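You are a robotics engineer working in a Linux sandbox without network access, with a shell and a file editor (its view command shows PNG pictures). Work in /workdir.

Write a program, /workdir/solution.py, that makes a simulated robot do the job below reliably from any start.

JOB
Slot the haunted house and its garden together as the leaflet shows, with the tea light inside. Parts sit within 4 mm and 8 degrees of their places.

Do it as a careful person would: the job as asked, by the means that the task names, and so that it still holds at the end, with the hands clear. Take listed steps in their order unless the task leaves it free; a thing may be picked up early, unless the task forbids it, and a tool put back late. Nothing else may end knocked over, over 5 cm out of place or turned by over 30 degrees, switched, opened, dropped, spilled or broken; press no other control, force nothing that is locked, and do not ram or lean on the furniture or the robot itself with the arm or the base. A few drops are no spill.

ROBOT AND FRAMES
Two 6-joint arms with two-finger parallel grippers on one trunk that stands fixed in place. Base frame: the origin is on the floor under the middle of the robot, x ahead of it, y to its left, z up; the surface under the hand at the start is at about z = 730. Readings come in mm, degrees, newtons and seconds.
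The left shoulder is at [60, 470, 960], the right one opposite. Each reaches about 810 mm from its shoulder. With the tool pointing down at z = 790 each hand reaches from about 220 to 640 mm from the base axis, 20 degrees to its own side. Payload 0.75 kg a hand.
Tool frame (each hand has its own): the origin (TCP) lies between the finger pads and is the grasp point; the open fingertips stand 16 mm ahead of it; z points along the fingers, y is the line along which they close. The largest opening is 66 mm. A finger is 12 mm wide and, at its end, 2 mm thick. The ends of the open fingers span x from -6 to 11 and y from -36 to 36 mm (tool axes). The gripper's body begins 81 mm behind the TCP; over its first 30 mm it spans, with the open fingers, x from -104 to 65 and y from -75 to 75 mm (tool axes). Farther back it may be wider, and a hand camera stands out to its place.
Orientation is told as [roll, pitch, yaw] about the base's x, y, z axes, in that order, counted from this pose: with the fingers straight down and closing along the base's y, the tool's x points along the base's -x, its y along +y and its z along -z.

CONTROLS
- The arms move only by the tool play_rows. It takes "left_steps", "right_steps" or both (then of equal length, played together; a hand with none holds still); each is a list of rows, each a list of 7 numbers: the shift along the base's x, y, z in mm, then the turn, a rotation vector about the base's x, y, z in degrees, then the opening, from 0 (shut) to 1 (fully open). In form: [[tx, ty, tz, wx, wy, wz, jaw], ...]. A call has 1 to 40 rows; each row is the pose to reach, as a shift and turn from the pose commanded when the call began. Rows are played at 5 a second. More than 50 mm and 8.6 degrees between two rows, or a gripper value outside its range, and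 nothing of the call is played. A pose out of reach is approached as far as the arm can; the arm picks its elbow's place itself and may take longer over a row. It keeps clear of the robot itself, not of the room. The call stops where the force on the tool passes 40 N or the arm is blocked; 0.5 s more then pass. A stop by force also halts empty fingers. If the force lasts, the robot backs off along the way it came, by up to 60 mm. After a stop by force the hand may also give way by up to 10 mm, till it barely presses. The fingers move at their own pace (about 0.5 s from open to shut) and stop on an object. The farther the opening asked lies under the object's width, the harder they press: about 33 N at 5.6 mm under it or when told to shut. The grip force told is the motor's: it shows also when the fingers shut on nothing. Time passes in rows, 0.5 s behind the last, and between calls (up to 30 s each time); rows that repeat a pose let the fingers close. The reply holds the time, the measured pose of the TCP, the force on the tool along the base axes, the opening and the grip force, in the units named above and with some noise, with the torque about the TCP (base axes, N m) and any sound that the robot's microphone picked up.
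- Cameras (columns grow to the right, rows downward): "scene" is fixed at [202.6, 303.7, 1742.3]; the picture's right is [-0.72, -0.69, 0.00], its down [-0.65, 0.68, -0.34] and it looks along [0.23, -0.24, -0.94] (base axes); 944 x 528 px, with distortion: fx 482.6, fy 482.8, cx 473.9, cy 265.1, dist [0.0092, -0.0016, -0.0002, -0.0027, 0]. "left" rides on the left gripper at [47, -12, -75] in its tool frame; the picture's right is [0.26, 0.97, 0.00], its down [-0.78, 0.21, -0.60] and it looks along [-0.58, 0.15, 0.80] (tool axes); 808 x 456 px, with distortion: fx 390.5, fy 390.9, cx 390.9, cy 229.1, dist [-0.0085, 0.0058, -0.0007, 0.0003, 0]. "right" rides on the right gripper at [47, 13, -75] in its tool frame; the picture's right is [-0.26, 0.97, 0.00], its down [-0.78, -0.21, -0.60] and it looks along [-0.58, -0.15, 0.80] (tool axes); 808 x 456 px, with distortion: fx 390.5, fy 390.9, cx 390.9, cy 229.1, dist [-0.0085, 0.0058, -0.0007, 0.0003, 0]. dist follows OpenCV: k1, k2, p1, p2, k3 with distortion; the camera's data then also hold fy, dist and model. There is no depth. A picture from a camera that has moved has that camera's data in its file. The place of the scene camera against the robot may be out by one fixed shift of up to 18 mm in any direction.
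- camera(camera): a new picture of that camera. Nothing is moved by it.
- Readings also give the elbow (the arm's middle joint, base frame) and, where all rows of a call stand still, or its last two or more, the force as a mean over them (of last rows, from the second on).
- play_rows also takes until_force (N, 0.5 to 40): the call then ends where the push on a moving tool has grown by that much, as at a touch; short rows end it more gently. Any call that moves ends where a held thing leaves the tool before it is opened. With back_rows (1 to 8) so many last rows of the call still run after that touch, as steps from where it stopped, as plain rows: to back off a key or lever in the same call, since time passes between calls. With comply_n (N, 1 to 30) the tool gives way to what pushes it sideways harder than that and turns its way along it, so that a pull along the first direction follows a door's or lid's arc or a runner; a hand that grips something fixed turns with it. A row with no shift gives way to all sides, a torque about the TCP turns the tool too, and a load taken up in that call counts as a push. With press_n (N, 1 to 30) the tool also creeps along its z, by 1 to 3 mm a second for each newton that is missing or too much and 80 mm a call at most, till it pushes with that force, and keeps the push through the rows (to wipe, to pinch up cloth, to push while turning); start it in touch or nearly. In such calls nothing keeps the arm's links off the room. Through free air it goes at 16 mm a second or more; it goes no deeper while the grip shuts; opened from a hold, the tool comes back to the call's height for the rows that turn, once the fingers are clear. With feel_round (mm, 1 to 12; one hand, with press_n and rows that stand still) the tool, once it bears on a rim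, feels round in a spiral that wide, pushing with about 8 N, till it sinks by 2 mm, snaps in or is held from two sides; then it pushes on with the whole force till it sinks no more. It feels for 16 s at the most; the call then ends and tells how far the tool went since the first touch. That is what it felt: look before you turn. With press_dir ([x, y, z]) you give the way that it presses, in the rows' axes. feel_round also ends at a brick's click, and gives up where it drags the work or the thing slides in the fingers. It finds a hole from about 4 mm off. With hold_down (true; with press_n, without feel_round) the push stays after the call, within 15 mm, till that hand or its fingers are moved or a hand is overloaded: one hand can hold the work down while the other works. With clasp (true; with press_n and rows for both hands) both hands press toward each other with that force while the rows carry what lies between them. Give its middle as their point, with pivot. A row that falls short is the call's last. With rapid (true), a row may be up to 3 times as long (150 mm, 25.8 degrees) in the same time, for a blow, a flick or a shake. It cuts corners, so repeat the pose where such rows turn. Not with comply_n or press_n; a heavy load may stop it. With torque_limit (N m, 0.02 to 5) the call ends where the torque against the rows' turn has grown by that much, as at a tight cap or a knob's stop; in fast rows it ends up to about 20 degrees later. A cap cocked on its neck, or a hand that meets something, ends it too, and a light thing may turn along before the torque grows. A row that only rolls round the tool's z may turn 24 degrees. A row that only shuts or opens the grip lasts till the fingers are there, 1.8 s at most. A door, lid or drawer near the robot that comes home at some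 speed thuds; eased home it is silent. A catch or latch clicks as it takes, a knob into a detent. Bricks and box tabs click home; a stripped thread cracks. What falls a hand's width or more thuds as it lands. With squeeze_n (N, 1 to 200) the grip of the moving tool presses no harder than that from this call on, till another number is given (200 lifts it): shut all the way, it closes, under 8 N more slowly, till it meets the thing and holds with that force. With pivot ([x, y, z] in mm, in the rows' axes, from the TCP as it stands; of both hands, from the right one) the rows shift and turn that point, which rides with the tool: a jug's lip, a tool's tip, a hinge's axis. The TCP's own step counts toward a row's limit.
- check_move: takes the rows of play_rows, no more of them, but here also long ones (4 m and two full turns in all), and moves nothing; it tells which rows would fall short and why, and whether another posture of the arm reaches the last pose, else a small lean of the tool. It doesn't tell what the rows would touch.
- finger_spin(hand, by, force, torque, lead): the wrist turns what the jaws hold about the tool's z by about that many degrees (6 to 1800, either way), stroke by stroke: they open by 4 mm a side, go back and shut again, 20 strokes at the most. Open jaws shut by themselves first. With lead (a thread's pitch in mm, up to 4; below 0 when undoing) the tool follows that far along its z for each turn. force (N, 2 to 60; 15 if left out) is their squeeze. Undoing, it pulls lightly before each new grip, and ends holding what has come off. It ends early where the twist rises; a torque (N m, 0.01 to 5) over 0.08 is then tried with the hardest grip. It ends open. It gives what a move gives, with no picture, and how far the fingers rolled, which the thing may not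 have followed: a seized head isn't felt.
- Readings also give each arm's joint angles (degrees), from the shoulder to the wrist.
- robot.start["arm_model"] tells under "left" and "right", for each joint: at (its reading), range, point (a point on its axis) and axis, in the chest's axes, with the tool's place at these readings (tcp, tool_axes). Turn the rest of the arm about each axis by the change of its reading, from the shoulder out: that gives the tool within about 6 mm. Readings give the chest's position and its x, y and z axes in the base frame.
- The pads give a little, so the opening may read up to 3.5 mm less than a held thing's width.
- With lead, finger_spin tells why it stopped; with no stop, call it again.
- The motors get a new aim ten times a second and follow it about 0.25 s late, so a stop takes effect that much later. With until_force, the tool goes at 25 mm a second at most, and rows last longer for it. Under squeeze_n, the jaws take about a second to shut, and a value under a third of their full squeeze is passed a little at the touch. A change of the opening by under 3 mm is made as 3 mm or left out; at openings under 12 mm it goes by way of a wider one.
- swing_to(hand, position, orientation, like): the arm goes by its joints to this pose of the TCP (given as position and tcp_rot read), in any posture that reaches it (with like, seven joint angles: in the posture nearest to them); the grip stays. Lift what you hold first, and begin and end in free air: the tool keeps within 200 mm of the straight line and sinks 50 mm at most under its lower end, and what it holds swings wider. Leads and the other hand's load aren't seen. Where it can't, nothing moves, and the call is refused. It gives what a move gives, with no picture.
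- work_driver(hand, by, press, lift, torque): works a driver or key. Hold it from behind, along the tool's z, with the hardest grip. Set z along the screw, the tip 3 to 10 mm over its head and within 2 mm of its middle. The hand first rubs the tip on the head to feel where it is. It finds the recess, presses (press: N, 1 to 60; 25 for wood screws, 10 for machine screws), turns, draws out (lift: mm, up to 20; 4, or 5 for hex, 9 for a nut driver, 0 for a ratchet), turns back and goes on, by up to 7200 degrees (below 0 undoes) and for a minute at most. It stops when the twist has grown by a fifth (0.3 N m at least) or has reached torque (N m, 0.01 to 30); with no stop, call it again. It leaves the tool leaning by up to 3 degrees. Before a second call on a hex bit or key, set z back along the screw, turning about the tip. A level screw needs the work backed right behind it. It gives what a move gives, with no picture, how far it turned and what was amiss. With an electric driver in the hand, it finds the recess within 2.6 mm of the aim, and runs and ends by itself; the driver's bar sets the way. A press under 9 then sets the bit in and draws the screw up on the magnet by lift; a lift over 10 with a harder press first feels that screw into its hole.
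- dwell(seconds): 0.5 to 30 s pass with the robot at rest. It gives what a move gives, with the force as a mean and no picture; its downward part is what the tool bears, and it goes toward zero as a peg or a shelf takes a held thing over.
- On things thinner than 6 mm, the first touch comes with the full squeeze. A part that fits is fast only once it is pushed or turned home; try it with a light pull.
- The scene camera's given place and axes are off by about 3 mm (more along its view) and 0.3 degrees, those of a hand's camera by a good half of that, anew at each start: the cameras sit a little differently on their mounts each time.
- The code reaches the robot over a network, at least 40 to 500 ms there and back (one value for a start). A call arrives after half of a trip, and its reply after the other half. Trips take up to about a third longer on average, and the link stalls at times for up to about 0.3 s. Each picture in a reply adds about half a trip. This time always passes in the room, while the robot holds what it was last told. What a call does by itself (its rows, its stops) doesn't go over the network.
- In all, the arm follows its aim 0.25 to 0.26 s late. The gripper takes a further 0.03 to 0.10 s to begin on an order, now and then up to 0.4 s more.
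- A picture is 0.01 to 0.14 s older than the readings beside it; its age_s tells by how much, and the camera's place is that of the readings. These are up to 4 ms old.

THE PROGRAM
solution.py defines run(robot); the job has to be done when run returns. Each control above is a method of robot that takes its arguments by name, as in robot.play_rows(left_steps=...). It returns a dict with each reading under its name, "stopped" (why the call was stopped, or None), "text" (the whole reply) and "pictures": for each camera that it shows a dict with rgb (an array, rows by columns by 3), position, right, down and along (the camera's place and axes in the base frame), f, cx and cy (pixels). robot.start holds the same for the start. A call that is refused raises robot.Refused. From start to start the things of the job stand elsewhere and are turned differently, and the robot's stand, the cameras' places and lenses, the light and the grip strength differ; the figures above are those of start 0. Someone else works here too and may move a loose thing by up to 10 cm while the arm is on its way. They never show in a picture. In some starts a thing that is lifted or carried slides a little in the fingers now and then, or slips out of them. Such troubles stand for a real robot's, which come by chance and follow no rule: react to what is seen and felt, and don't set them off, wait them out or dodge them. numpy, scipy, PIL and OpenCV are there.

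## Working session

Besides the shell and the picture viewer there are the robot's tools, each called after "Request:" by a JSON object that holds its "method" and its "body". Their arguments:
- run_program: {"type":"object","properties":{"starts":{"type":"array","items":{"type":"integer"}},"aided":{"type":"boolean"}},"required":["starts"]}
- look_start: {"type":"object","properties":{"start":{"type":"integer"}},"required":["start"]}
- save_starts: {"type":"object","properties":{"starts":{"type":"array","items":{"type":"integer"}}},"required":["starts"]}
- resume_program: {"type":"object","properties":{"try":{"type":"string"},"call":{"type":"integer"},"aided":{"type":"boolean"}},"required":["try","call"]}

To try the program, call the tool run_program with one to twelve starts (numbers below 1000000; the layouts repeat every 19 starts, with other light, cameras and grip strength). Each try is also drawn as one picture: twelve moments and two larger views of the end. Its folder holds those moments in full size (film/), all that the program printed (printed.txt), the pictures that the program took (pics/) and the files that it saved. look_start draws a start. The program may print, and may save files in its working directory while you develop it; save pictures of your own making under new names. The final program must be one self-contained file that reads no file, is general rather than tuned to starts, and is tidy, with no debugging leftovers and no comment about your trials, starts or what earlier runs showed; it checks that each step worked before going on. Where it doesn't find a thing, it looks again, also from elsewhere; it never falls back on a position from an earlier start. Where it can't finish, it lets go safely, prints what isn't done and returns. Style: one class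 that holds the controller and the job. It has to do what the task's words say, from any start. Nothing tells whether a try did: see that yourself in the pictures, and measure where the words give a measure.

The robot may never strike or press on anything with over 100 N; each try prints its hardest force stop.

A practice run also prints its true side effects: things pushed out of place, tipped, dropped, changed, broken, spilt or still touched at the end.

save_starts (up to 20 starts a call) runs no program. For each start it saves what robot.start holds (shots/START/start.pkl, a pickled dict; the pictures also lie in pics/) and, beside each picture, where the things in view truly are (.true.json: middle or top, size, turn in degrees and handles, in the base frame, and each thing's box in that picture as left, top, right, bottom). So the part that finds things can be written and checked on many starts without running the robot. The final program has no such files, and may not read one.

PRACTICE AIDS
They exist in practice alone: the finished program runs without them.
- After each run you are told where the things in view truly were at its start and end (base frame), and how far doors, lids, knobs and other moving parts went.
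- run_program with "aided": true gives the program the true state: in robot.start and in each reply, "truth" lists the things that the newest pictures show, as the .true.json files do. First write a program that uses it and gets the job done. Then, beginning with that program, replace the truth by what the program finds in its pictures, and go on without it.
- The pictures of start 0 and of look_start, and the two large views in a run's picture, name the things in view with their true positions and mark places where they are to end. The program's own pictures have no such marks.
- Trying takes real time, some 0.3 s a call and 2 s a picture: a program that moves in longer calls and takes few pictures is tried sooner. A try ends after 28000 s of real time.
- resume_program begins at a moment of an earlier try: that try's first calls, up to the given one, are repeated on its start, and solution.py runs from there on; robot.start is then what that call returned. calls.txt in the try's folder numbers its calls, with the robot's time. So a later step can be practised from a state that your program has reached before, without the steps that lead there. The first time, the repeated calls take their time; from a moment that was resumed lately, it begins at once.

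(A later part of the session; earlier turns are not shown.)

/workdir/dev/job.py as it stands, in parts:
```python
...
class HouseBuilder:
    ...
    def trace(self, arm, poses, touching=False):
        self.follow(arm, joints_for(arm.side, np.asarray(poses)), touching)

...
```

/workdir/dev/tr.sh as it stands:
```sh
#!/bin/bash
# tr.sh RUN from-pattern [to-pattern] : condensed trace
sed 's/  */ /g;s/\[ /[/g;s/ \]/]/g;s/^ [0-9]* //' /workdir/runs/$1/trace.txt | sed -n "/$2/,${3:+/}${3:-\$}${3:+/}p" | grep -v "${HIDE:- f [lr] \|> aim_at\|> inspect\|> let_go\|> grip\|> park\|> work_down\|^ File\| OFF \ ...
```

View /workdir/pics/g.png

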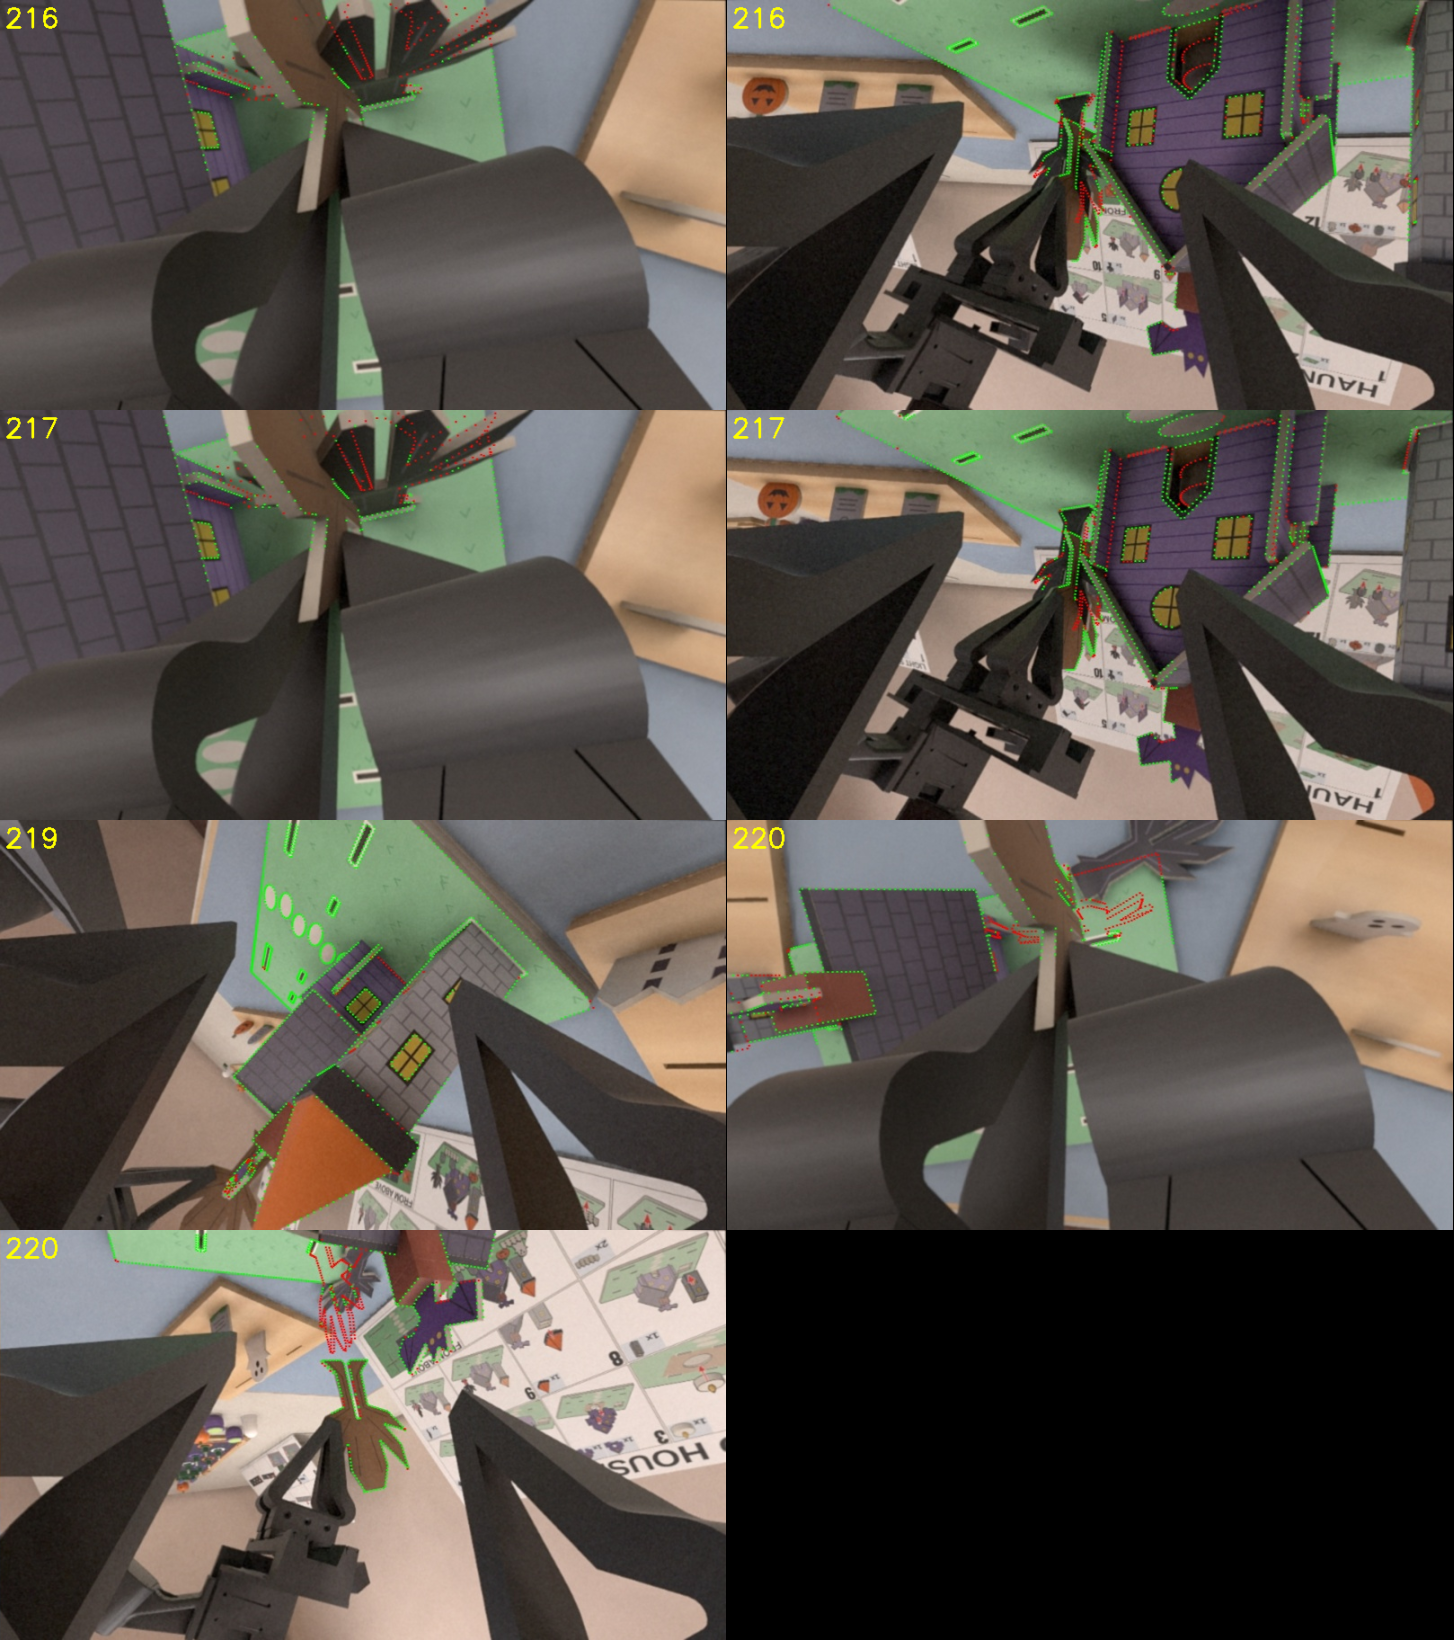

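```bash
cd /workdir && sed -n 150,215p src/c_shapes.py
```

```text
             for polygon, paint, ground in prints for back in (0, 180)]
    return Record(**vars(shape(faces, marks, sheet=(inside - outside) / 2)), colour=colour)


def pair(polygon, colour, ground):
    return [(polygon, colour, ground), (flipped(polygon), colour, ground)]


def tab(half_width, middle=0.0):
    right = [(half_width - 1.5, -TAB), (half_width, 1.5 - TAB), (half_width, 0)]
    return [(middle + u, v) for u, v in (flipped(right) + right if middle else right)]


def gable_wall(opening, frame_around, windows):
    half = tab(9, 24) + [(54, 0), (54, 46), (45.8, 46), (43.8, 44), (43.8, 30), (40.2, 30),
                         (40.2, 70), (0, 115)]
    prints = [(oval(0, 82, 9.6, 9.6), YELLOW, ANY), (opening, ANY, INK),
              (frame_around, INK, PURPLE)]
    return card(half, PURPLE, prints + windows, [opening])


def slit(depth):
    return [(0, depth), (1.8, depth), (1.8, 2), (3.8, 0)]


def overgrown(model):
    """A card whose edges at the foot aren't sought, as moss is printed over them."""
    model.colours[np.abs(model.points[:, 2] - 0.5) < 4.5] = ANY
    return model


def cards():
    picket = [(8.6, 24), (0, 33)]
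    gaps = [mark for u in (8.6, 25.8) for v, half in ((2.4, 2.3), (12.35, 3.35))
            for mark in pair(rectangle(u, v, 2.2, half), INK, WHITE)]
    boughs = [(19.5, 0), (10.5, 10.3), (9.7, 38), (26, 44.5), (38, 61), (20, 54), (30.5, 72),
              (31.5, 91), (13, 66), (14.7, 86), (8, 102)]
    grin = [(0, 6.4), (7.2, 7.4), (13.2, 14.3), (7, 11.9), (5, 13.8), (2.7, 11.3)]
    epitaph = [(rectangle(0, v, half, 0.7), INK, GREY) for v, half in ((11, 10), (15.5, 8), (20, 10))]
    return {
        "door wall": gable_wall(mirrored([(10, 0), (10, 26), (0, 36)]),
                                mirrored([(12.4, 0), (12.4, 27), (0, 39.3)]),
                                pair(rectangle(24, 50, 7, 9), YELLOW, ANY)),
        "window wall": gable_wall(rectangle(0, 34, 13, 13), rectangle(0, 34, 15.5, 15.5), []),
        "side wall": card([(30.2, 0), (32.2, 2), (32.2, 30), (35.8, 30), (35.8, 2), (37.8, 0),
                           (47, 0), (47, 63)], PURPLE,
                          pair(rectangle(14, 36, 7.2, 10.3), YELLOW, ANY)),
        "bat": card(tab(5.5) + [(8.5, 0), (6, 9), (14, 13), (21, 10), (28.7, 14.8), (24, 29),
                                (7, 21), (5, 32), (0, 27)], VIOLET),
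        "black tree": card(tab(14) + boughs + [(u, 102 - v) for u, v in slit(54)[::-1]], BLACK),
        "brown tree": card(slit(48) + boughs, BROWN),
        "gravestone": overgrown(card(tab(10) + [(16, 0)] + arc(0, 27, 16, 16, 0, 90, 7), GREY,
                                     [(oval(0, 31, 5, 5, 12), INK, GREY), *epitaph])),
        "pumpkin": card(tab(7) + arc(0, 15, 23, 18.4, -54, 82, 11) + [(2.5, 41)], ORANGE,
                        pair([(2.7, 19), (12, 19), (7.5, 25.8)], INK, ORANGE)
                        + [(mirrored(grin), INK, ORANGE)]),
        "ghost": card(tab(12.5) + [(19, 0), (15, 25), (22, 34.3), (14, 35.3)]
                      + arc(0, 44, 14, 14, 0, 90, 7), WHITE,
                      pair(oval(5, 46.2, 2.35, 3.45, 10), INK, WHITE)
                      + [(oval(0, 36.3, 2.9, 4, 10), INK, WHITE)]),
        "fence": card(tab(25) + [(43, 0)] + [(u + step, v) for step in (34.4, 17.2, 0)
                                             for u, v in picket], WHITE, gaps),
    }


def slab(half_u, half_v, colour, rim_colour, prints=()):
```

```bash
cd /workdir && cat > /tmp/bt.py <<'EOF'
import glob,re,sys
for d in sorted(glob.glob('/workdir/runs/03[0-9]_*')+glob.glob('/workdir/runs/02[6-9]_*')):
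    try: t=open(d+'/trace.txt').read()
    except: continue
    m=re.search(r'> seat \w+ brown tree(.*?)(TASK 11|\Z)',t,re.S)
    if not m: continue
    s=m.group(1)
    ats=re.findall(r' at \[([^\]]*)\] aim \[([^\]]*)\]|(> wiggle)|( M\d+ )',s)
    out=[]
    for a,b,w,M in ats:
        if w: out.append('W')
        elif M: out.append('|')
        else:
            a=[float(x) for x in a.split()];b=[float(x) for x in b.split()]
            if a[2]-b[2]>2.2 and b[2]>0: out.append('%.0f(%.0f,%.0f)'%(a[2],a[0]-b[0],a[1]-b[1]))
    print(d[14:],' '.join(out)[:150])
EOF
python3 /tmp/bt.py
```

```text
027_start59 | | |
027_start64 | 102(1,3) | 112(-2,2) 91(-1,2) 62(0,1) 48(4,1) | 48(4,2) | 48(4,2) | 48(4,1) | 48(3,1) | | | | | | | | | | | | | | | |
027_start65 | 54(-2,1) 55(-5,3) | | |
027_start69 | 48(2,2) 48(3,3) | 47(4,2) | | | | |
027_start75 | | |
027_start77 | 48(4,2) | | | |
027_start80 | | |
027_start82 | | |
027_start85 | | |
027_start91 | | |
028_start95 | | |
032_start100 | 47(-4,-1) 47(-6,-2) | | | 101(-6,-1) | 53(-2,-1) 53(-4,-2) | W | |
032_start101 | | |
032_start102 | 4(1,2) | |
032_start103 | 98(-1,0) 79(-1,-1) | |
032_start104 | | |
032_start106 | 75(0,0) 67(1,0) 59(0,-0) | |
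032_start107 | 22(-0,-1) | |
032_start96 | | |
032_start97 | | |
032_start98 | 40(4,1) | W | |
032_start99 | 24(-0,-1) | |
033_start108 | 30(1,-0) | |
033_start109 | | W | |
033_start110 | 49(3,1) 48(5,1) | W | |
033_start111 | | |
033_start112 | 54(-1,-2) 53(-5,-3) | W 48(-3,-4) | 24(-2,-6) 23(-2,-10) | | | | | | | | | | | | | | | | | | | | | | | | | | | | | | | |
033_start114 | | |
033_start115 | | |
033_start116 | | |
033_start118 | 54(-4,-2) | W | |
033_start119 | | |
033_start120 | | |
```

```bash
cd /workdir && cat src/g_job.py
```

```text
    # ---- choosing grasps

    def holds(self, part, pose, style, task=None):
        """For each arm: what the grasps of a style cost for lifting a part from a pose, or for
        setting it there in a task, and how the part is best turned for each. Infinite where the
        arm can't."""
        gives = give_of(part, pose, bool(task))
        twists = (part.kind.turns[:, None] @ gives).reshape(-1, 4, 4)
        rise, opening = (task.depth + HOVER, style.snug) if task else (LIFT, style.opening)
        ground = min(self.mat, carry(pose, part.shape.cloud)[:, 2].min())
        obstacles = [floor_at(ground)] + [thing for thing in self.obstacles(part)[1:]
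                                          if not (task and rides_on(thing, part))]
        costs = np.full((2, len(twists), len(style.grasps)), np.inf)
        for k, twist in enumerate(() if task and task.depth and style.weak else twists):
            hands = shift(7 * style.pinch * Z) @ pose @ twist @ style.grasps
            for arm, own in zip(self.arms, costs):
                own[k] = awkwardness(arm.side, hands, rise) + 2 * bool(k % len(gives))
            near = costs[:, k].min(0) < costs[:, :k].min(1, initial=np.inf).max(0)
            cramped = crowding(hands[near], max(rise, LIFT), opening, obstacles)
            costs[:, k, near] += cramped * (2 if task else 1)
            costs[:, k, ~near] = np.inf
        return {arm.side: Record(costs=own.min(0), twists=twists[own.argmin(0)])
                for arm, own in zip(self.arms, costs)}

    def as_held(self, arm):
        """An arm's style, with the one grasp that it has."""
        grasps = inverse(self.in_hand(arm))[None]
        return Record(**{**vars(arm.style), "grasps": grasps, "costs": np.zeros(1)})

    def starts(self, part):
        """For each arm and style: the costs of the grasps with which a part's way may begin."""
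        holder = self.holder_of(part)
        if holder:
            return [Record(arm=holder, style=self.as_held(holder), costs=np.zeros(1),
                           twists=np.eye(4)[None])]
        return [Record(arm=arm, style=style, costs=hold.costs + style.costs, twists=hold.twists)
                for style in part.kind.styles if lies_flat(part) or not style.pinch
                for arm, hold in zip(self.arms, self.holds(part, world(part), style).values())]

    def meeting_place(self, giver, part, held_by, taken_by):
        """The giver's posture for passing a part over in free air; None where there is none."""
        taker, tries = giver.other, 5000
        poses = shift(self.random.uniform((280, -110, 950), (460, 110, 1090), (tries, 3)))
        poses[:, :3, :3] = Rotation.random(tries, self.random).as_matrix()
        postures = [joints_for(arm.side, poses @ grasp @ back)
                    for back in (np.eye(4), BACKED_OFF)
                    for arm, grasp in ((giver, held_by), (taker, taken_by))]
        costs = sum(strain(joints) + np.abs(joints[:, 3:]).sum(1) / 300 for joints in postures)
        for k in np.argsort(costs)[:min(12, np.isfinite(costs).sum())]:
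            giving, taking = self.bodies(giver, postures[0][k]), self.bodies(taker, postures[1][k])
            gaps = [gaps_between(body.shape, body.local[None], self.obstacles(part) + others)[0]
                    for body, others in zip(giving + taking, (taking[1:], taking, [], []))]
            if min(gaps) > 30:
                return postures[0][k]
        return None

    def plan_handover(self, part, start, onward):
        """The cheapest pair of grasps that both hands can have on a part at once."""
        usual, turns, best = part.kind.styles[0], part.kind.turns, Record(cost=np.inf)
        usable = varied(usual.grasps, onward, 250)
        takes = (turns[:, None] @ usual.grasps[usable]).reshape(-1, 4, 4)
        for k in varied(start.style.grasps, start.costs, 600):
            grasp = start.style.grasps[k]
            totals = start.costs[k] + np.tile(onward[usable], len(turns)) + DETOUR
            totals += np.maximum(0, 130 - angle_between(takes[:, :3, 2], grasp[:3, 2])) / 30
            hopeful = np.flatnonzero((totals < best.cost - 0.3)
                                     & (length(takes[:, :3, 3] - grasp[:3, 3]) > 22))
            gaps = passing_gaps(start.style.opening, usual.opening, inverse(grasp) @ takes[hopeful])
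            totals = np.where(gaps > 4, totals[hopeful] + (14 - gaps) ** 2 / 25, np.inf)
            if totals.min(initial=np.inf) < best.cost - 0.3:
                take = takes[hopeful[totals.argmin()]]
                posture = self.meeting_place(start.arm, part, grasp, take)
                if posture is not None:
                    best = Record(cost=totals.min(), start=start, index=k, take=take, posture=posture)
        return best

    def free_spots(self, part):
        """Poses in which a solid part could stand: on the lawn, or on the mat between things."""
        foot, base = -part.shape.cloud[:, 2].min(), world(self.base)
        others = [thing for thing in self.obstacles(part)[1:] if thing is not self.base]
        lawn = grid(np.arange(-100, 101, 25), np.arange(-60, 61, 30), [foot])
        lawn = shift(carry(base, lawn[length(lawn[:, :2] - (-116, 50)) > 55]))
        homes = np.array([thing.home[:2, 3] for thing in self.things if thing.name != "leaflet"])
        pairs, shares = self.random.choice(homes, (2, 400)), self.random.uniform(0.2, 0.8, (400, 1))
        mat = shift(np.c_[shares * pairs[0] + (1 - shares) * pairs[1], np.full(400, self.mat + foot)])
        for spots, near in ((lawn, others), (mat, others + [self.base])):
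            spots = spots @ turn(Z, self.random.uniform(0, 360, len(spots)))
            spots = spots[gaps_between(part.shape, spots, near) > 14]
            yield from sorted(spots, key=lambda spot: length(spot[:2, 3] - (300, 0)))[:20]

    def stopovers(self, part, task):
        """Tasks that put a part down on its way; a card can only wait in a fence's empty slot."""
        if not is_card(part):
            return [step(part.name, "base", inverse(world(self.base)) @ spot, 0)
                    for spot in self.free_spots(part)]
        return [other for other in LEAFLET
                if other.name == "fence" and other is not task and other.number not in self.set_parts
                and part.kind.toe and part.kind.toe[0] < 26]

    def plan_stopover(self, part, start, onward, task):
        """The cheapest spot at which to put a part down, to take it anew."""
        best = Record(cost=np.inf)
        for stop in self.stopovers(part, task):
            spot = self.goal_of(stop)
            there = self.holds(part, spot, start.style, stop)[start.arm.side].costs
            there = there + start.costs + (2 if is_card(part) else 1.5) * DETOUR
            if there.min() < best.cost:
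                cost = there.min() + min((hold.costs + onward[side]).min() for side, hold
                                         in self.holds(part, spot, part.kind.styles[0]).items())
                if cost < best.cost:
                    best = Record(cost=cost, start=start, index=there.argmin(), task=stop)
        return best

    def plan(self, part, task):
        """The cheapest way on for a part: straight to its place, by a handover or by a stopover.
        A way gets dearer each time that it is tried in vain with the present grip."""
        def offer(way, option):
            option.way = way
            option.cost += DETOUR / 2 * self.tries[way] ** 2 * bool(self.holder_of(part))
            options.append(option)

        usual, goal, options = part.kind.styles[0], self.goal_of(task), []
        settings = self.holds(part, goal, usual, task)
        onward = {side: usual.costs + hold.costs for side, hold in settings.items()}
        starts = sorted(self.starts(part), key=lambda start: start.costs.min())
        for start in starts:
            own = settings if start.style is usual else self.holds(part, goal, start.style, task)
            costs = start.costs + own[start.arm.side].costs
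            offer("straight", Record(cost=costs.min(), start=start, index=costs.argmin(), task=task))
        for start in starts:
            arm, least = start.arm, start.costs.min() + DETOUR
            passed = np.minimum(onward[arm.other.side],
                                usual.costs + onward[arm.side].min() + DETOUR)
            if least + passed.min() < min(option.cost for option in options):
                offer("handover", self.plan_handover(part, start, passed))
            if least + DETOUR < min(option.cost for option in options):
                offer("stopover", self.plan_stopover(part, start, onward, task))
        return min(options, key=lambda option: option.cost)

    def named(self, name):
        return next(thing for thing in self.things if thing.name == name)

    def goal_of(self, task):
        return world(self.named(task.on)) @ task.place

    def ideal_of(self, task):
        """A task's goal if all beneath it stood just as the leaflet shows."""
        beneath = [other for other in LEAFLET if other.name == task.on]
        return (self.ideal_of(beneath[0]) if beneath else world(self.base)) @ task.place

    # ---- choosing where the boards should lie

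    def loose_parts(self):
        return [thing for thing in self.things
                if thing.parent is None and thing.name not in BOARDS]

    def board_moves(self, board, turns):
        """The poses near a board's first one that it can slide to, each with its cost."""
        spots = [0 * Z] + [reach * turn(Z, yaw)[:3, 0] for reach in (NUDGE / 2, NUDGE)
                           for yaw in range(0, 360, 30)]
        poses = shift(np.array(spots))[:, None] @ board.home @ turn(Z, np.array(turns, float))
        others = [thing for thing in self.things if thing.name in BOARDS and thing is not board]
        least = min(3, gaps_between(board.shape, board.local[None], others)[0] - 1)
        for pose in poses.reshape(-1, 4, 4):
            way, size = between(board.local, pose, (0.3, 0.6, 1)), step_of(inverse(board.local) @ pose)
            if gaps_between(board.shape, way, others).min() > least:
                pushes = gaps_between(board.shape, way, self.loose_parts()).min() < 2
                yield pose, DETOUR * (1 + pushes) + length(size[:3]) / 20 + abs(size[5]) / 8

    def demands_on_base(self):
        """For each step of the leaflet: the hand's poses over the base that it could be done
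        with, their costs, and what fetching the part would add for each arm."""
        built = [frame("base", shape=self.base.shape)]
        for task in LEAFLET:
            part = self.new_thing(task.name)
            part.local = next(thing.local for thing in built if thing.name == task.on) @ task.place
            gives, usual = give_of(part, part.local, True), part.kind.styles[0]
            hands = part.local @ part.kind.turns[:, None, None] @ gives[:, None] @ usual.grasps
            costs = usual.costs + 2 * (np.arange(len(gives)) > 0)[:, None] + 0 * hands[..., 0, 0]
            hands, costs = hands[hands[..., 2, 2] < -0.3], costs[hands[..., 2, 2] < -0.3]
            costs += 2 * crowding(hands, task.depth + HOVER, usual.snug, built + [floor_at(-SLAB)])
            some = varied(hands, costs, 300)
            fetch = np.minimum(DETOUR, reach_costs(self.named(task.name)))
            yield hands[some], costs[some], task.depth + HOVER, fetch - fetch.min()
            built.append(part)

    def best_base_pose(self):
        """Where the base lets the arms reach all its slots best; None if that is where it lies."""
        demands = list(self.demands_on_base())

        def cost(move):
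            pose, effort = move
            return effort + sum(
                min((costs + awkwardness(side, pose @ hands, rise)).min(initial=40) + extra
                    for side, extra in zip(MIRROR, fetch)) for hands, costs, rise, fetch in demands)

        pose, effort = min([(self.base.local, 0), *self.board_moves(self.base, range(-24, 25, 12))], key=cost)
        return pose if effort else None

    def best_rack_pose(self, rack, part, task, cost):
        """A pose for a rack that makes a part in it or behind it easier to fetch, or None."""
        def promise(move):
            rack.local, effort = move
            if part.parent is not rack:
                return effort - length(world(part)[:3, 3] - rack.local[:3, 3]) / 4
            return effort + 2 * min(reach_costs(part))

        pose, best = rack.local, None
        for rack.local, effort in sorted(list(self.board_moves(rack, (-15, 0, 15))), key=promise)[:3]:
            total = self.plan(part, task).cost + effort / 2
            if total < cost:
                best, cost = rack.local, total
        rack.local = pose
        return best
```

```bash
cd /workdir && W=200 HIDE=' f [lr] \|> aim_at\|> inspect\|> let_go\|> grip\|> park\|> work_down\|^ File\| OFF \| grip [lr]\| M[0-9]* ' dev/tr.sh 033_start120 "seat .* bat" "set_part tower" | head -120
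```

```text
c298 > seat right bat
c305 > peck right
c306 at [0. 0.3 -3.4 0.2 0.1 -0.] aim [0. 0. -4. 0. 0. 0.]
c307 at [0.1 1.6 -0. 0.5 0.2 0.] aim [0. 0. -3. 0. 0. 0.]
c310 > true_up right bat
c315 > wiggle right bat
c316 at [-0.6 0.5 1. 0. -0. -0.1] aim [0. 0. -1.7 0. 0. 0.]
c317 at [-0.6 0.3 0.9 0.4 0.2 -0.3] aim [0. 0. -3. 0. 0. 0.]
c320 > wiggle right bat
c321 at [-0. -0.6 0.7 -0.1 0. -0.] aim [0. 0. -0.3 0. 0. 0.]
c322 at [-0.2 2.6 0.6 0.5 0.3 -0.2] aim [0. 0. -3. 0. 0. 0.]
c325 > true_up right bat
c330 > wiggle right bat
c331 at [0.3 0. 0.7 -0.1 -0.1 0.1] aim [0. 0. -0.7 0. 0. 0.]
c332 at [-0.1 -0.5 0.7 0.2 0. -0.2] aim [0. 0. -3. 0. 0. 0.]
c335 > wiggle right bat
c336 at [0.1 1.1 0.2 0.1 0.2 0.1] aim [0. 0. -2.5 0. 0. 0.]
c337 at [0.1 2.2 -0.3 0.5 -0.1 -0.] aim [0. 0. -3. 0. 0. 0.]
c340 ! seat the bat doesn't go home
c340 > recover bat
c344 > find_in_hand right
c346 > keep_track roof
c348 > advance bat bat
c348 PLAN bat right straight 3.5 tcp [3. 2. 27.] dir [-0.1 -0.02 -0.99]
c348 > seat right bat
c353 > peck right
c354 at [-1. 2.7 0.3 0.9 0.1 0.3] aim [0. 0. -4. 0. 0. 0.]
c355 at [-0.8 3.2 0.5 0.9 0.5 -0.2] aim [-0. 0. -7.2 0. 0. 0.]
c356 at [-0.9 -1.7 0.2 0.5 0.2 0.1] aim [1. -2.4 -4. 0. 0. 0.]
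c357 at [-0.6 -0.2 0.3 1. 0.5 0.2] aim [1. -2.4 -7.2 0. 0. 0.]
c360 > peck right
c361 at [0.7 4. -0.1 0.9 0.2 -0.] aim [0. 0. -4. 0. 0. 0.]
c362 at [-0.5 2.9 0.5 0.9 0.4 0.1] aim [-0. 0. -7.2 0. 0. 0.]
c363 at [-3.6 -2.3 -0.1 0.8 0.3 0.1] aim [-1.1 -3.8 -4. 0. 0. 0.]
c364 at [-3.3 -2.8 0.2 0.8 0.6 0.3] aim [-1.1 -3.8 -7.2 0. 0. 0.]
c367 > peck right
c368 at [0.3 2.5 0.3 0.5 0.1 -0.] aim [0. 0. -4. 0. 0. 0.]
c369 at [0.6 3.1 0.6 0.9 0.3 -0.2] aim [-0. 0. -7.2 0. 0. 0.]
c370 at [-2.5 -0.9 1.8 0.8 0.3 0.2] aim [-0.1 -1.5 -4. 0. 0. 0.]
c371 at [-2. 0.3 0.7 0.7 0.4 0.] aim [-0.1 -1.5 -7.2 0. 0. 0.]
c374 > peck right
c375 at [0.1 1.9 -0. 0.6 0.2 0.] aim [0. 0. -4. 0. 0. 0.]
c376 at [-0.4 2.3 0.2 0.8 0.3 0.] aim [-0. 0. -7.2 0. 0. 0.]
c377 at [-2.4 -1.4 2.4 0.6 0.6 0.2] aim [-0.2 -2. -4. 0. 0. 0.]
c378 at [-0.4 -0.1 0.2 0.7 0.3 -0.2] aim [-0.2 -2. -7.2 0. 0. 0.]
c381 > peck right
c382 at [-1.2 1.8 0. 0.7 0.1 0.1] aim [0. 0. -4. 0. 0. 0.]
c383 at [-1.1 1. 0.5 0.6 0.5 0.2] aim [-0. 0. -7.2 0. 0. 0.]
c384 at [3.2 0.7 0.3 0.4 -0. -0.2] aim [2.4 -1.2 -4. 0. 0. 0.]
c385 at [2.5 1.5 0.6 0.7 0.4 -0.2] aim [2.4 -1.2 -7.2 0. 0. 0.]
c388 > peck right
c389 at [-1.5 1.5 -0.4 0.4 0.3 -0.1] aim [0. 0. -4. 0. 0. 0.]
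c390 at [0.6 1.4 -3.9 0.2 0. -0.1] aim [-0. 0. -7.2 0. 0. 0.]
c391 at [-0. 1.6 0.1 0.3 0.3 0.1] aim [0. 0. -3. 0. 0. 0.]
c394 > wiggle right bat
c395 at [0.2 0.8 0.3 0.1 -0.1 0.2] aim [0. 0. -2.6 0. 0. 0.]
c396 at [0.1 1.4 0.4 0.3 0.4 -0.2] aim [0. 0. -3. 0. 0. 0.]
c399 ! seat the bat doesn't go home
c399 > recover bat
c403 > find_in_hand right
c405 > keep_track roof
c407 > advance bat bat
c407 PLAN bat right straight 12.4 tcp [4. 2. 28.] dir [-0.11 -0.01 -0.99]
c407 > seat right bat
c411 > peck right
c412 at [-1. -0.1 -0.4 0.4 0.3 0.1] aim [0. 0. -4. 0. 0. 0.]
c413 at [0.2 1.1 -5.7 0.2 -0. -0.] aim [-0. 0. -7.2 0. 0. 0.]
c414 at [-0.1 1.8 -0.2 0.4 0.1 0.1] aim [0. 0. -3. 0. 0. 0.]
c417 > wiggle right bat
c418 at [-0.1 0.7 0.2 0.4 0.1 -0.] aim [0. 0. -1.7 0. 0. 0.]
c419 at [-0.1 1.1 -0. 0.3 0.1 -0.] aim [0. 0. -3. 0. 0. 0.]
c422 > true_up right bat
c426 > wiggle right bat
c427 at [-0. 0.3 0.3 0.1 0. -0.1] aim [0. 0. -2.3 0. 0. 0.]
c428 at [-0.3 2. -0.1 0.5 0.1 0.1] aim [0. 0. -3. 0. 0. 0.]
c431 > true_up right bat
c440 TASK 7 tower cpu 120
c440 > set_part tower
```

```bash
cd /workdir && W=210 HIDE='> aim_at\|> inspect\|> let_go\|> grip\|> park\|> work_down\|^ File\| grip [lr]' dev/tr.sh 033_start120 "seat .* bat" "doesn't go home" | awk '!s[$0]++' | head -80
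```

```text
c298 > seat right bat
c298 OFF bat [-368.52 20.92 -111.04 0.21 0.29 -13.65]
c299 f l 22 miss [0.5 -0.3 0.3] [0.07 0.02 -0.09 -0.08 -0.06 -0.04] q [26 -11 106 0 85 26] F [3.5, -1.3, 0.5] w 36.1
c301 f r 35 miss [0.6 -0.8 -1.9] [-0.08 0.07 0.23 -0.06 -0.19 0.09] q [42 44 45 4 89 118] F [1.6, 2.3, 1.3] w 2.5
c303 f l 19 miss [-1.1 -0.7 0.] [0.11 0. -0. 0.01 -0.05 0.19] q [72 33 78 -57 46 93] F [-1.6, 4.2, 1.1] w 65.9
c305 M63 ok [91, 92] 440/0.94 | roof 106/0.92 151/0.92 [0. 0.2 0.3 -0.2 -0.1 -0.1] | base 181/0.99 0/0.00 [-0.2 0. 0.4 -0.1 -0.1 -0.]
c305 M64 ok [91, 92] 353/0.73 | roof 19/0.16 144/0.92 [-0.1 -0.9 -0.2 -0.4 0.1 0.1] | base 189/0.94 0/0.00 [-0.3 0.1 0.2 -0.2 -0.2 0.]
c305 M65 ok [91, 92] 304/0.71 | roof 15/0.13 138/0.93 [0.1 0.6 -0.4 0.3 -0.1 -0.3] | base 148/0.94 0/0.00 [-0.1 -0.1 -0.1 -0.2 -0. -0.]
c305 M66 ok [91, 92] 342/0.67 | roof 11/0.09 143/0.91 [0. -0.6 -0.7 -0.7 -0.1 0.3] | base 188/0.87 0/0.00 [-0.1 -0. -0.2 -0.3 -0. -0.]
c305 M67 ok [91, 92] 291/0.60 | roof 15/0.11 145/0.92 [-0.2 1.6 -1.1 0.5 -0.1 -0.4] | base 127/0.78 0/0.00 [0.1 -0.5 -0.8 -0.2 0.1 -0.2]
c305 M68 ok [91, 92] 337/0.60 | roof 9/0.07 133/0.90 [0.1 -1.7 -1.1 -0.7 -0.2 0.6] | base 189/0.83 0/0.00 [-0.2 -0. -0.3 -0.4 -0.1 0.]
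c305 M69 ok [91, 92] 287/0.60 | roof 18/0.14 145/0.92 [0.1 -2.1 0.4 0.4 -0. -0.4] | base 119/0.77 0/0.00 [-0.1 0.5 0.6 -0.4 0. -0.1]
c305 M70 ok [91, 92] 540/0.93 | bat 32/0.76 67/0.89 [2. 0. 0.5 0.1 0.1 0.4] | roof 105/0.92 152/0.92 [-0. 0. 0. 0.1 0. -0.] | base 181/0.99 0/0.00 [-0.1 0. 0. -0. -0.1 0.1]
c305 OFF bat [2.5 1. 18.42 -0.28 -0.12 0.35]
c305 > peck right
c306 f r 20 miss [0.2 -0. 0.6] [-0.02 -0.16 0.2 0.02 -0.22 -0.04] q [42 44 48 4 85 119] F [-2.1, -2.1, 0.1] w 2.5
c306 at [0. 0.3 -3.4 0.2 0.1 -0.] aim [0. 0. -4. 0. 0. 0.]
c307 f r 11 miss [1.4 0.2 2.9] [-0.08 -0.22 -0.15 -0.03 -0.12 -0.12] q [42 44 49 4 84 119] F [4.0, 3.7, 9.3] w 2.5
c307 at [0.1 1.6 -0. 0.5 0.2 0.] aim [0. 0. -3. 0. 0. 0.]
c308 f r 2 miss [-0.4 -0.3 0.3] [-0.01 -0.06 0.06 0.05 0.09 -0.02] q [42 44 49 4 84 118] F [-0.4, -0.1, 0.7] w 2.5
c310 M71 ok [93, 94] 425/0.95 | roof 95/0.93 133/0.90 [-0.2 -1.6 0.1 0.3 0.2 -0.1] | base 194/1.00 0/0.00 [0. 0.1 0.1 -0.1 -0.1 0.1]
c310 M72 ok [93, 94] 347/0.73 | roof 14/0.14 130/0.84 [-0.2 -1.4 -1.2 -0.2 -0. 0.3] | base 202/0.96 0/0.00 [0. -0.1 -0.6 -0.3 -0.1 0.1]
c310 M73 ok [93, 94] 302/0.75 | roof 15/0.15 128/0.90 [0.1 -0.4 -0.2 0.3 -0.1 -0.1] | base 155/1.00 0/0.00 [0. 0. -0.1 -0.2 0. 0.]
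c310 M74 ok [93, 94] 341/0.74 | roof 12/0.12 126/0.86 [0.3 1.6 0.2 -0.5 -0.3 0.4] | base 203/0.95 0/0.00 [0.1 -0. 0.1 0. 0. 0.]
c310 M75 ok [93, 94] 271/0.64 | roof 9/0.09 133/0.88 [-0.2 0.5 -0.8 0.2 -0.2 -0.5] | base 126/0.81 0/0.00 [0.3 -0.3 -0.6 -0.2 0.2 -0.1]
c310 M76 ok [93, 94] 323/0.64 | roof 15/0.13 99/0.73 [0.6 0.7 0.3 -0.2 -0.5 0.2] | base 201/0.87 0/0.00 [0. 0.1 0.2 -0. 0.1 0.]
c310 M77 BAD [93, 94] 219/0.49 | roof 8/0.08 92/0.63 [0. 0. 0. 0. 0. 0.] | base 119/0.78 0/0.00 [0. 0. 0. 0. 0. 0.]
c310 M78 ok [93, 94] 511/0.93 | bat 32/0.84 54/0.87 [-0.4 0. 0.4 0. -0.2 0.1] | roof 94/0.92 134/0.90 [0. -0. 0. -0. -0. -0.] | base 194/1.00 0/0.00 [-0. -0. -0.1 0. -0. 0.]
c310 OFF bat [-0.44 -0.07 0.71 0.52 0.25 -0.02]
c310 > true_up right bat
c311 f r 4 miss [0.9 0.1 0.5] [-0.03 0.18 -0.43 -0.06 0.22 0.07] q [42 44 49 4 84 119] F [8.4, 8.0, 1.5] w 2.5
c312 f r 3 miss [0.7 -0.2 0.7] [-0.04 0.07 -0.28 -0.05 0.18 -0.04] q [42 44 50 4 84 119] F [6.9, 5.5, 0.6] w 2.5
c313 f r 2 miss [-0.4 -0.4 0.6] [0.01 -0.04 -0.05 -0.04 0.22 0.02] q [42 44 50 4 84 119] F [0.5, 0.5, -0.4] w 2.5
c315 M79 ok [95, 96] 401/0.94 | roof 93/0.90 126/0.88 [-0.2 2.4 -0.2 -0. 0. -0.1] | base 178/1.00 0/0.00 [0.3 -0.1 -0.4 0.2 0. -0.1]
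c315 M80 ok [95, 96] 330/0.72 | roof 18/0.18 122/0.84 [0. 1.1 -0.9 -0.5 -0.2 0.1] | base 189/0.91 0/0.00 [0.2 -0.1 -0.8 -0. -0. 0.]
c315 M81 ok [95, 96] 397/0.93 | roof 89/0.87 126/0.88 [-0.2 -2.5 -0.2 0.1 0.1 -0.2] | base 178/1.00 0/0.00 [0.2 0.2 -0.3 -0. 0. -0.]
c315 M82 ok [95, 96] 319/0.65 | roof 15/0.13 114/0.81 [0.2 -0. -0.6 -0.4 -0.4 0.2] | base 190/0.84 0/0.00 [0.3 -0. -0.6 -0. 0.1 -0.1]
c315 M83 ok [95, 96] 291/0.70 | roof 14/0.13 129/0.87 [0. -1.2 -0.6 0.2 -0.2 -0.2] | base 144/0.96 0/0.00 [0.3 0.2 -0.5 -0.1 0.1 -0.]
c315 M84 BAD [95, 96] 278/0.51 | roof 12/0.10 72/0.55 [-0. -0. 0. 0. -0. -0.] | base 187/0.80 0/0.00 [0. 0. 0. 0. -0. -0.]
c315 M85 ok [95, 96] 260/0.60 | roof 9/0.08 128/0.83 [0.1 -0.1 -0.6 0.2 -0.2 -0.6] | base 120/0.78 0/0.00 [0.3 0. -0.6 -0.1 0.2 -0.1]
c315 M86 ok [95, 96] 486/0.91 | bat 28/0.72 57/0.88 [0.1 0. -0.3 0. -0.1 0.2] | roof 93/0.89 126/0.89 [-0. 0. 0. 0.1 0.1 -0.] | base 178/1.00 0/0.00 [-0. 0.1 0.1 -0.1 0.1 0.]
c315 OFF bat [-0.38 -0.43 2.34 0.53 0.24 0.27]
c315 > wiggle right bat
c316 f r 37 miss [0.4 0.8 2.7] [0.05 0.22 -0.92 -0.05 0.7 0.2] q [42 45 48 4 85 119] F [-6.2, -6.3, 0.6] w 2.5
c316 at [-0.6 0.5 1. 0. -0. -0.1] aim [0. 0. -1.7 0. 0. 0.]
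c317 f r 11 miss [-0. 0.5 3.9] [0.03 -0.49 0.19 0.01 -0.19 0.27] q [42 44 49 4 84 119] F [0.5, 0.7, 2.7] w 2.5
c317 at [-0.6 0.3 0.9 0.4 0.2 -0.3] aim [0. 0. -3. 0. 0. 0.]
c318 f r 2 miss [-0.2 -0.2 2.8] [0.01 0.02 -0.58 -0.04 0.7 -0.06] q [42 44 48 4 85 119] F [-4.4, -4.3, -1.9] w 2.5
c320 M87 ok [97, 98] 419/0.94 | roof 95/0.92 132/0.87 [0.5 -0.7 -0. -0. -0.2 -0.4] | base 188/1.00 0/0.00 [-0.2 -0.2 0. -0.1 0. 0.]
c320 M88 ok [97, 98] 342/0.74 | roof 14/0.14 129/0.87 [0.3 -0.6 -0.8 -0.4 -0.1 -0.1] | base 198/0.94 0/0.00 [-0.2 -0.3 -0.4 -0.2 -0. 0.]
c320 M89 ok [97, 98] 307/0.72 | roof 19/0.18 131/0.86 [0.5 0.4 -0.5 -0. -0.1 -0.4] | base 153/0.97 0/0.00 [-0.2 -0.3 -0.3 -0.1 0. 0.]
c320 M90 BAD [97, 98] 314/0.62 | roof 6/0.05 110/0.71 [0. 0. 0. 0. 0. -0.] | base 197/0.87 0/0.00 [0. 0. 0. 0. 0. -0.]
c320 M91 ok [97, 98] 273/0.61 | roof 10/0.10 133/0.84 [0.4 0.6 -1.4 0.4 -0.3 -0.7] | base 127/0.79 0/0.00 [-0. -0.6 -1. -0.3 0.2 -0.1]
c320 M92 BAD [97, 98] 316/0.62 | roof 14/0.12 99/0.71 [0. 0. 0. 0. 0. -0.] | base 195/0.85 0/0.00 [0. 0. 0. 0. 0. -0.]
c320 M93 ok [97, 98] 268/0.54 | roof 16/0.14 134/0.84 [-0.1 1.8 -2.3 0.6 -0.2 -1.] | base 118/0.78 0/0.00 [0. -1.1 -1.8 -0.3 0.1 -0.1]
c320 M94 ok [97, 98] 504/0.92 | bat 29/0.74 55/0.85 [0. 0. 0.1 0.1 -0.1 0.2] | roof 95/0.92 133/0.88 [0. 0. 0. 0. 0. -0.] | base 188/1.00 0/0.00 [-0. -0. -0. 0. -0. 0.]
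c320 OFF bat [-0.73 0.13 3.65 0.32 0.07 0.3]
c320 > wiggle right bat
c321 f r 37 miss [-0.6 -0.1 1.] [0. -0.12 0.02 0.08 0.15 0.01] q [42 45 48 5 85 119] F [-5.4, -6.2, 0.3] w 2.5
c321 at [-0. -0.6 0.7 -0.1 0. -0.] aim [0. 0. -0.3 0. 0. 0.]
c322 f r 11 miss [2.3 0.6 3.5] [-0.13 -0.08 -0.52 0.05 -0.02 0.03] q [42 45 48 5 84 119] F [3.9, 2.7, 8.3] w 2.5
c322 at [-0.2 2.6 0.6 0.5 0.3 -0.2] aim [0. 0. -3. 0. 0. 0.]
c323 f r 2 miss [-0. -0.1 0.6] [-0.01 -0.03 -0.06 -0. 0.09 -0.] q [42 45 48 5 84 119] F [2.3, 1.4, 0.4] w 2.5
c325 M95 ok [99, 100] 394/0.80 | roof 44/0.40 141/0.86 [-1.5 -0.3 -6.2 0.4 -0.1 0.] | base 204/1.00 0/0.00 [0.4 -1.1 -3.8 -1.1 0.2 -0.1]
c325 M96 ok [99, 100] 435/0.93 | roof 89/0.86 139/0.88 [-0.1 1.5 0.2 -0.1 0.2 -0.] | base 204/1.00 0/0.00 [0.1 0.1 0.1 0.1 -0. -0.]
c325 M97 ok [99, 100] 316/0.75 | roof 15/0.15 136/0.89 [0.2 -2. 0.5 0.3 -0.1 -0.] | base 161/1.00 0/0.00 [0.1 0.4 0.4 -0. 0. -0.]
c325 M98 ok [99, 100] 374/0.75 | roof 23/0.22 139/0.84 [0.2 0.2 -0.5 -0.5 -0.2 0.1] | base 211/0.95 0/0.00 [0.1 0.1 -0.1 -0.1 -0. 0.]
c325 M99 ok [99, 100] 289/0.63 | roof 9/0.09 143/0.85 [-0.5 -1.1 -1. 0.5 -0.2 -0.4] | base 132/0.82 0/0.00 [0.3 0. -0.7 -0.3 0.2 -0.2]
c325 M100 ok [99, 100] 351/0.66 | roof 14/0.12 117/0.84 [0.2 -1.1 0.1 -0.4 -0.1 0.7] | base 212/0.88 0/0.00 [0.1 0.3 0.3 -0. -0.1 0.]
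c325 M101 ok [99, 100] 255/0.53 | roof 14/0.13 121/0.77 [-0.2 0.8 -1.3 1.4 -0.3 -0.9] | base 119/0.78 0/0.00 [0.2 -0.4 -1.1 -0.2 0.2 -0.1]
c325 M102 ok [99, 100] 517/0.91 | bat 32/0.78 50/0.86 [-0.1 -0. -0.1 -0. 0.2 0.2] | roof 88/0.88 140/0.89 [-0. -0. 0. -0. -0. -0.] | base 204/1.00 0/0.00 [0. 0.1 0. -0. 0. -0.]
c325 OFF bat [-0.48 0.19 0.77 0.42 0.77 -0.03]
c325 > true_up right bat
c326 f r 6 miss [0.6 -0.2 1.2] [-0.05 0. -0.22 -0.01 0.17 0.04] q [42 44 50 5 84 119] F [7.2, 6.5, -1.0] w 2.5
c327 f r 3 miss [0.6 -0.3 1.5] [-0.06 -0.02 -0.25 -0.01 0.21 0.04] q [42 43 50 5 84 119] F [7.6, 6.7, 1.5] w 2.5
c328 f r 2 miss [-1.1 -0.7 0.6] [0.02 -0.16 0.17 0.01 0.21 0.01] q [42 43 50 5 84 119] F [-3.5, -3.7, -2.0] w 2.5
c330 M103 ok [101, 102] 341/0.72 | roof 17/0.17 134/0.85 [0.1 -0.5 -0.5 -0.3 -0.3 0.3] | base 188/0.90 0/0.00 [-0.2 0. -0.2 -0.1 0. -0.]
c330 M104 ok [101, 102] 315/0.66 | roof 10/0.09 116/0.78 [0.5 1.8 -0. 0.5 -0.5 -0.3] | base 188/0.87 0/0.00 [-0.2 -0. -0. 0. 0. -0.]
c330 M105 ok [101, 102] 408/0.93 | roof 92/0.88 132/0.89 [0. -0.4 0. 0.1 -0. 0.1] | base 180/0.99 0/0.00 [-0.2 0.1 0.1 -0. 0. -0.]
c330 M106 BAD [101, 102] 308/0.61 | roof 11/0.09 103/0.74 [0. 0. 0. -0. 0. -0.] | base 187/0.82 0/0.00 [0. 0. 0. 0. -0. 0.]
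```

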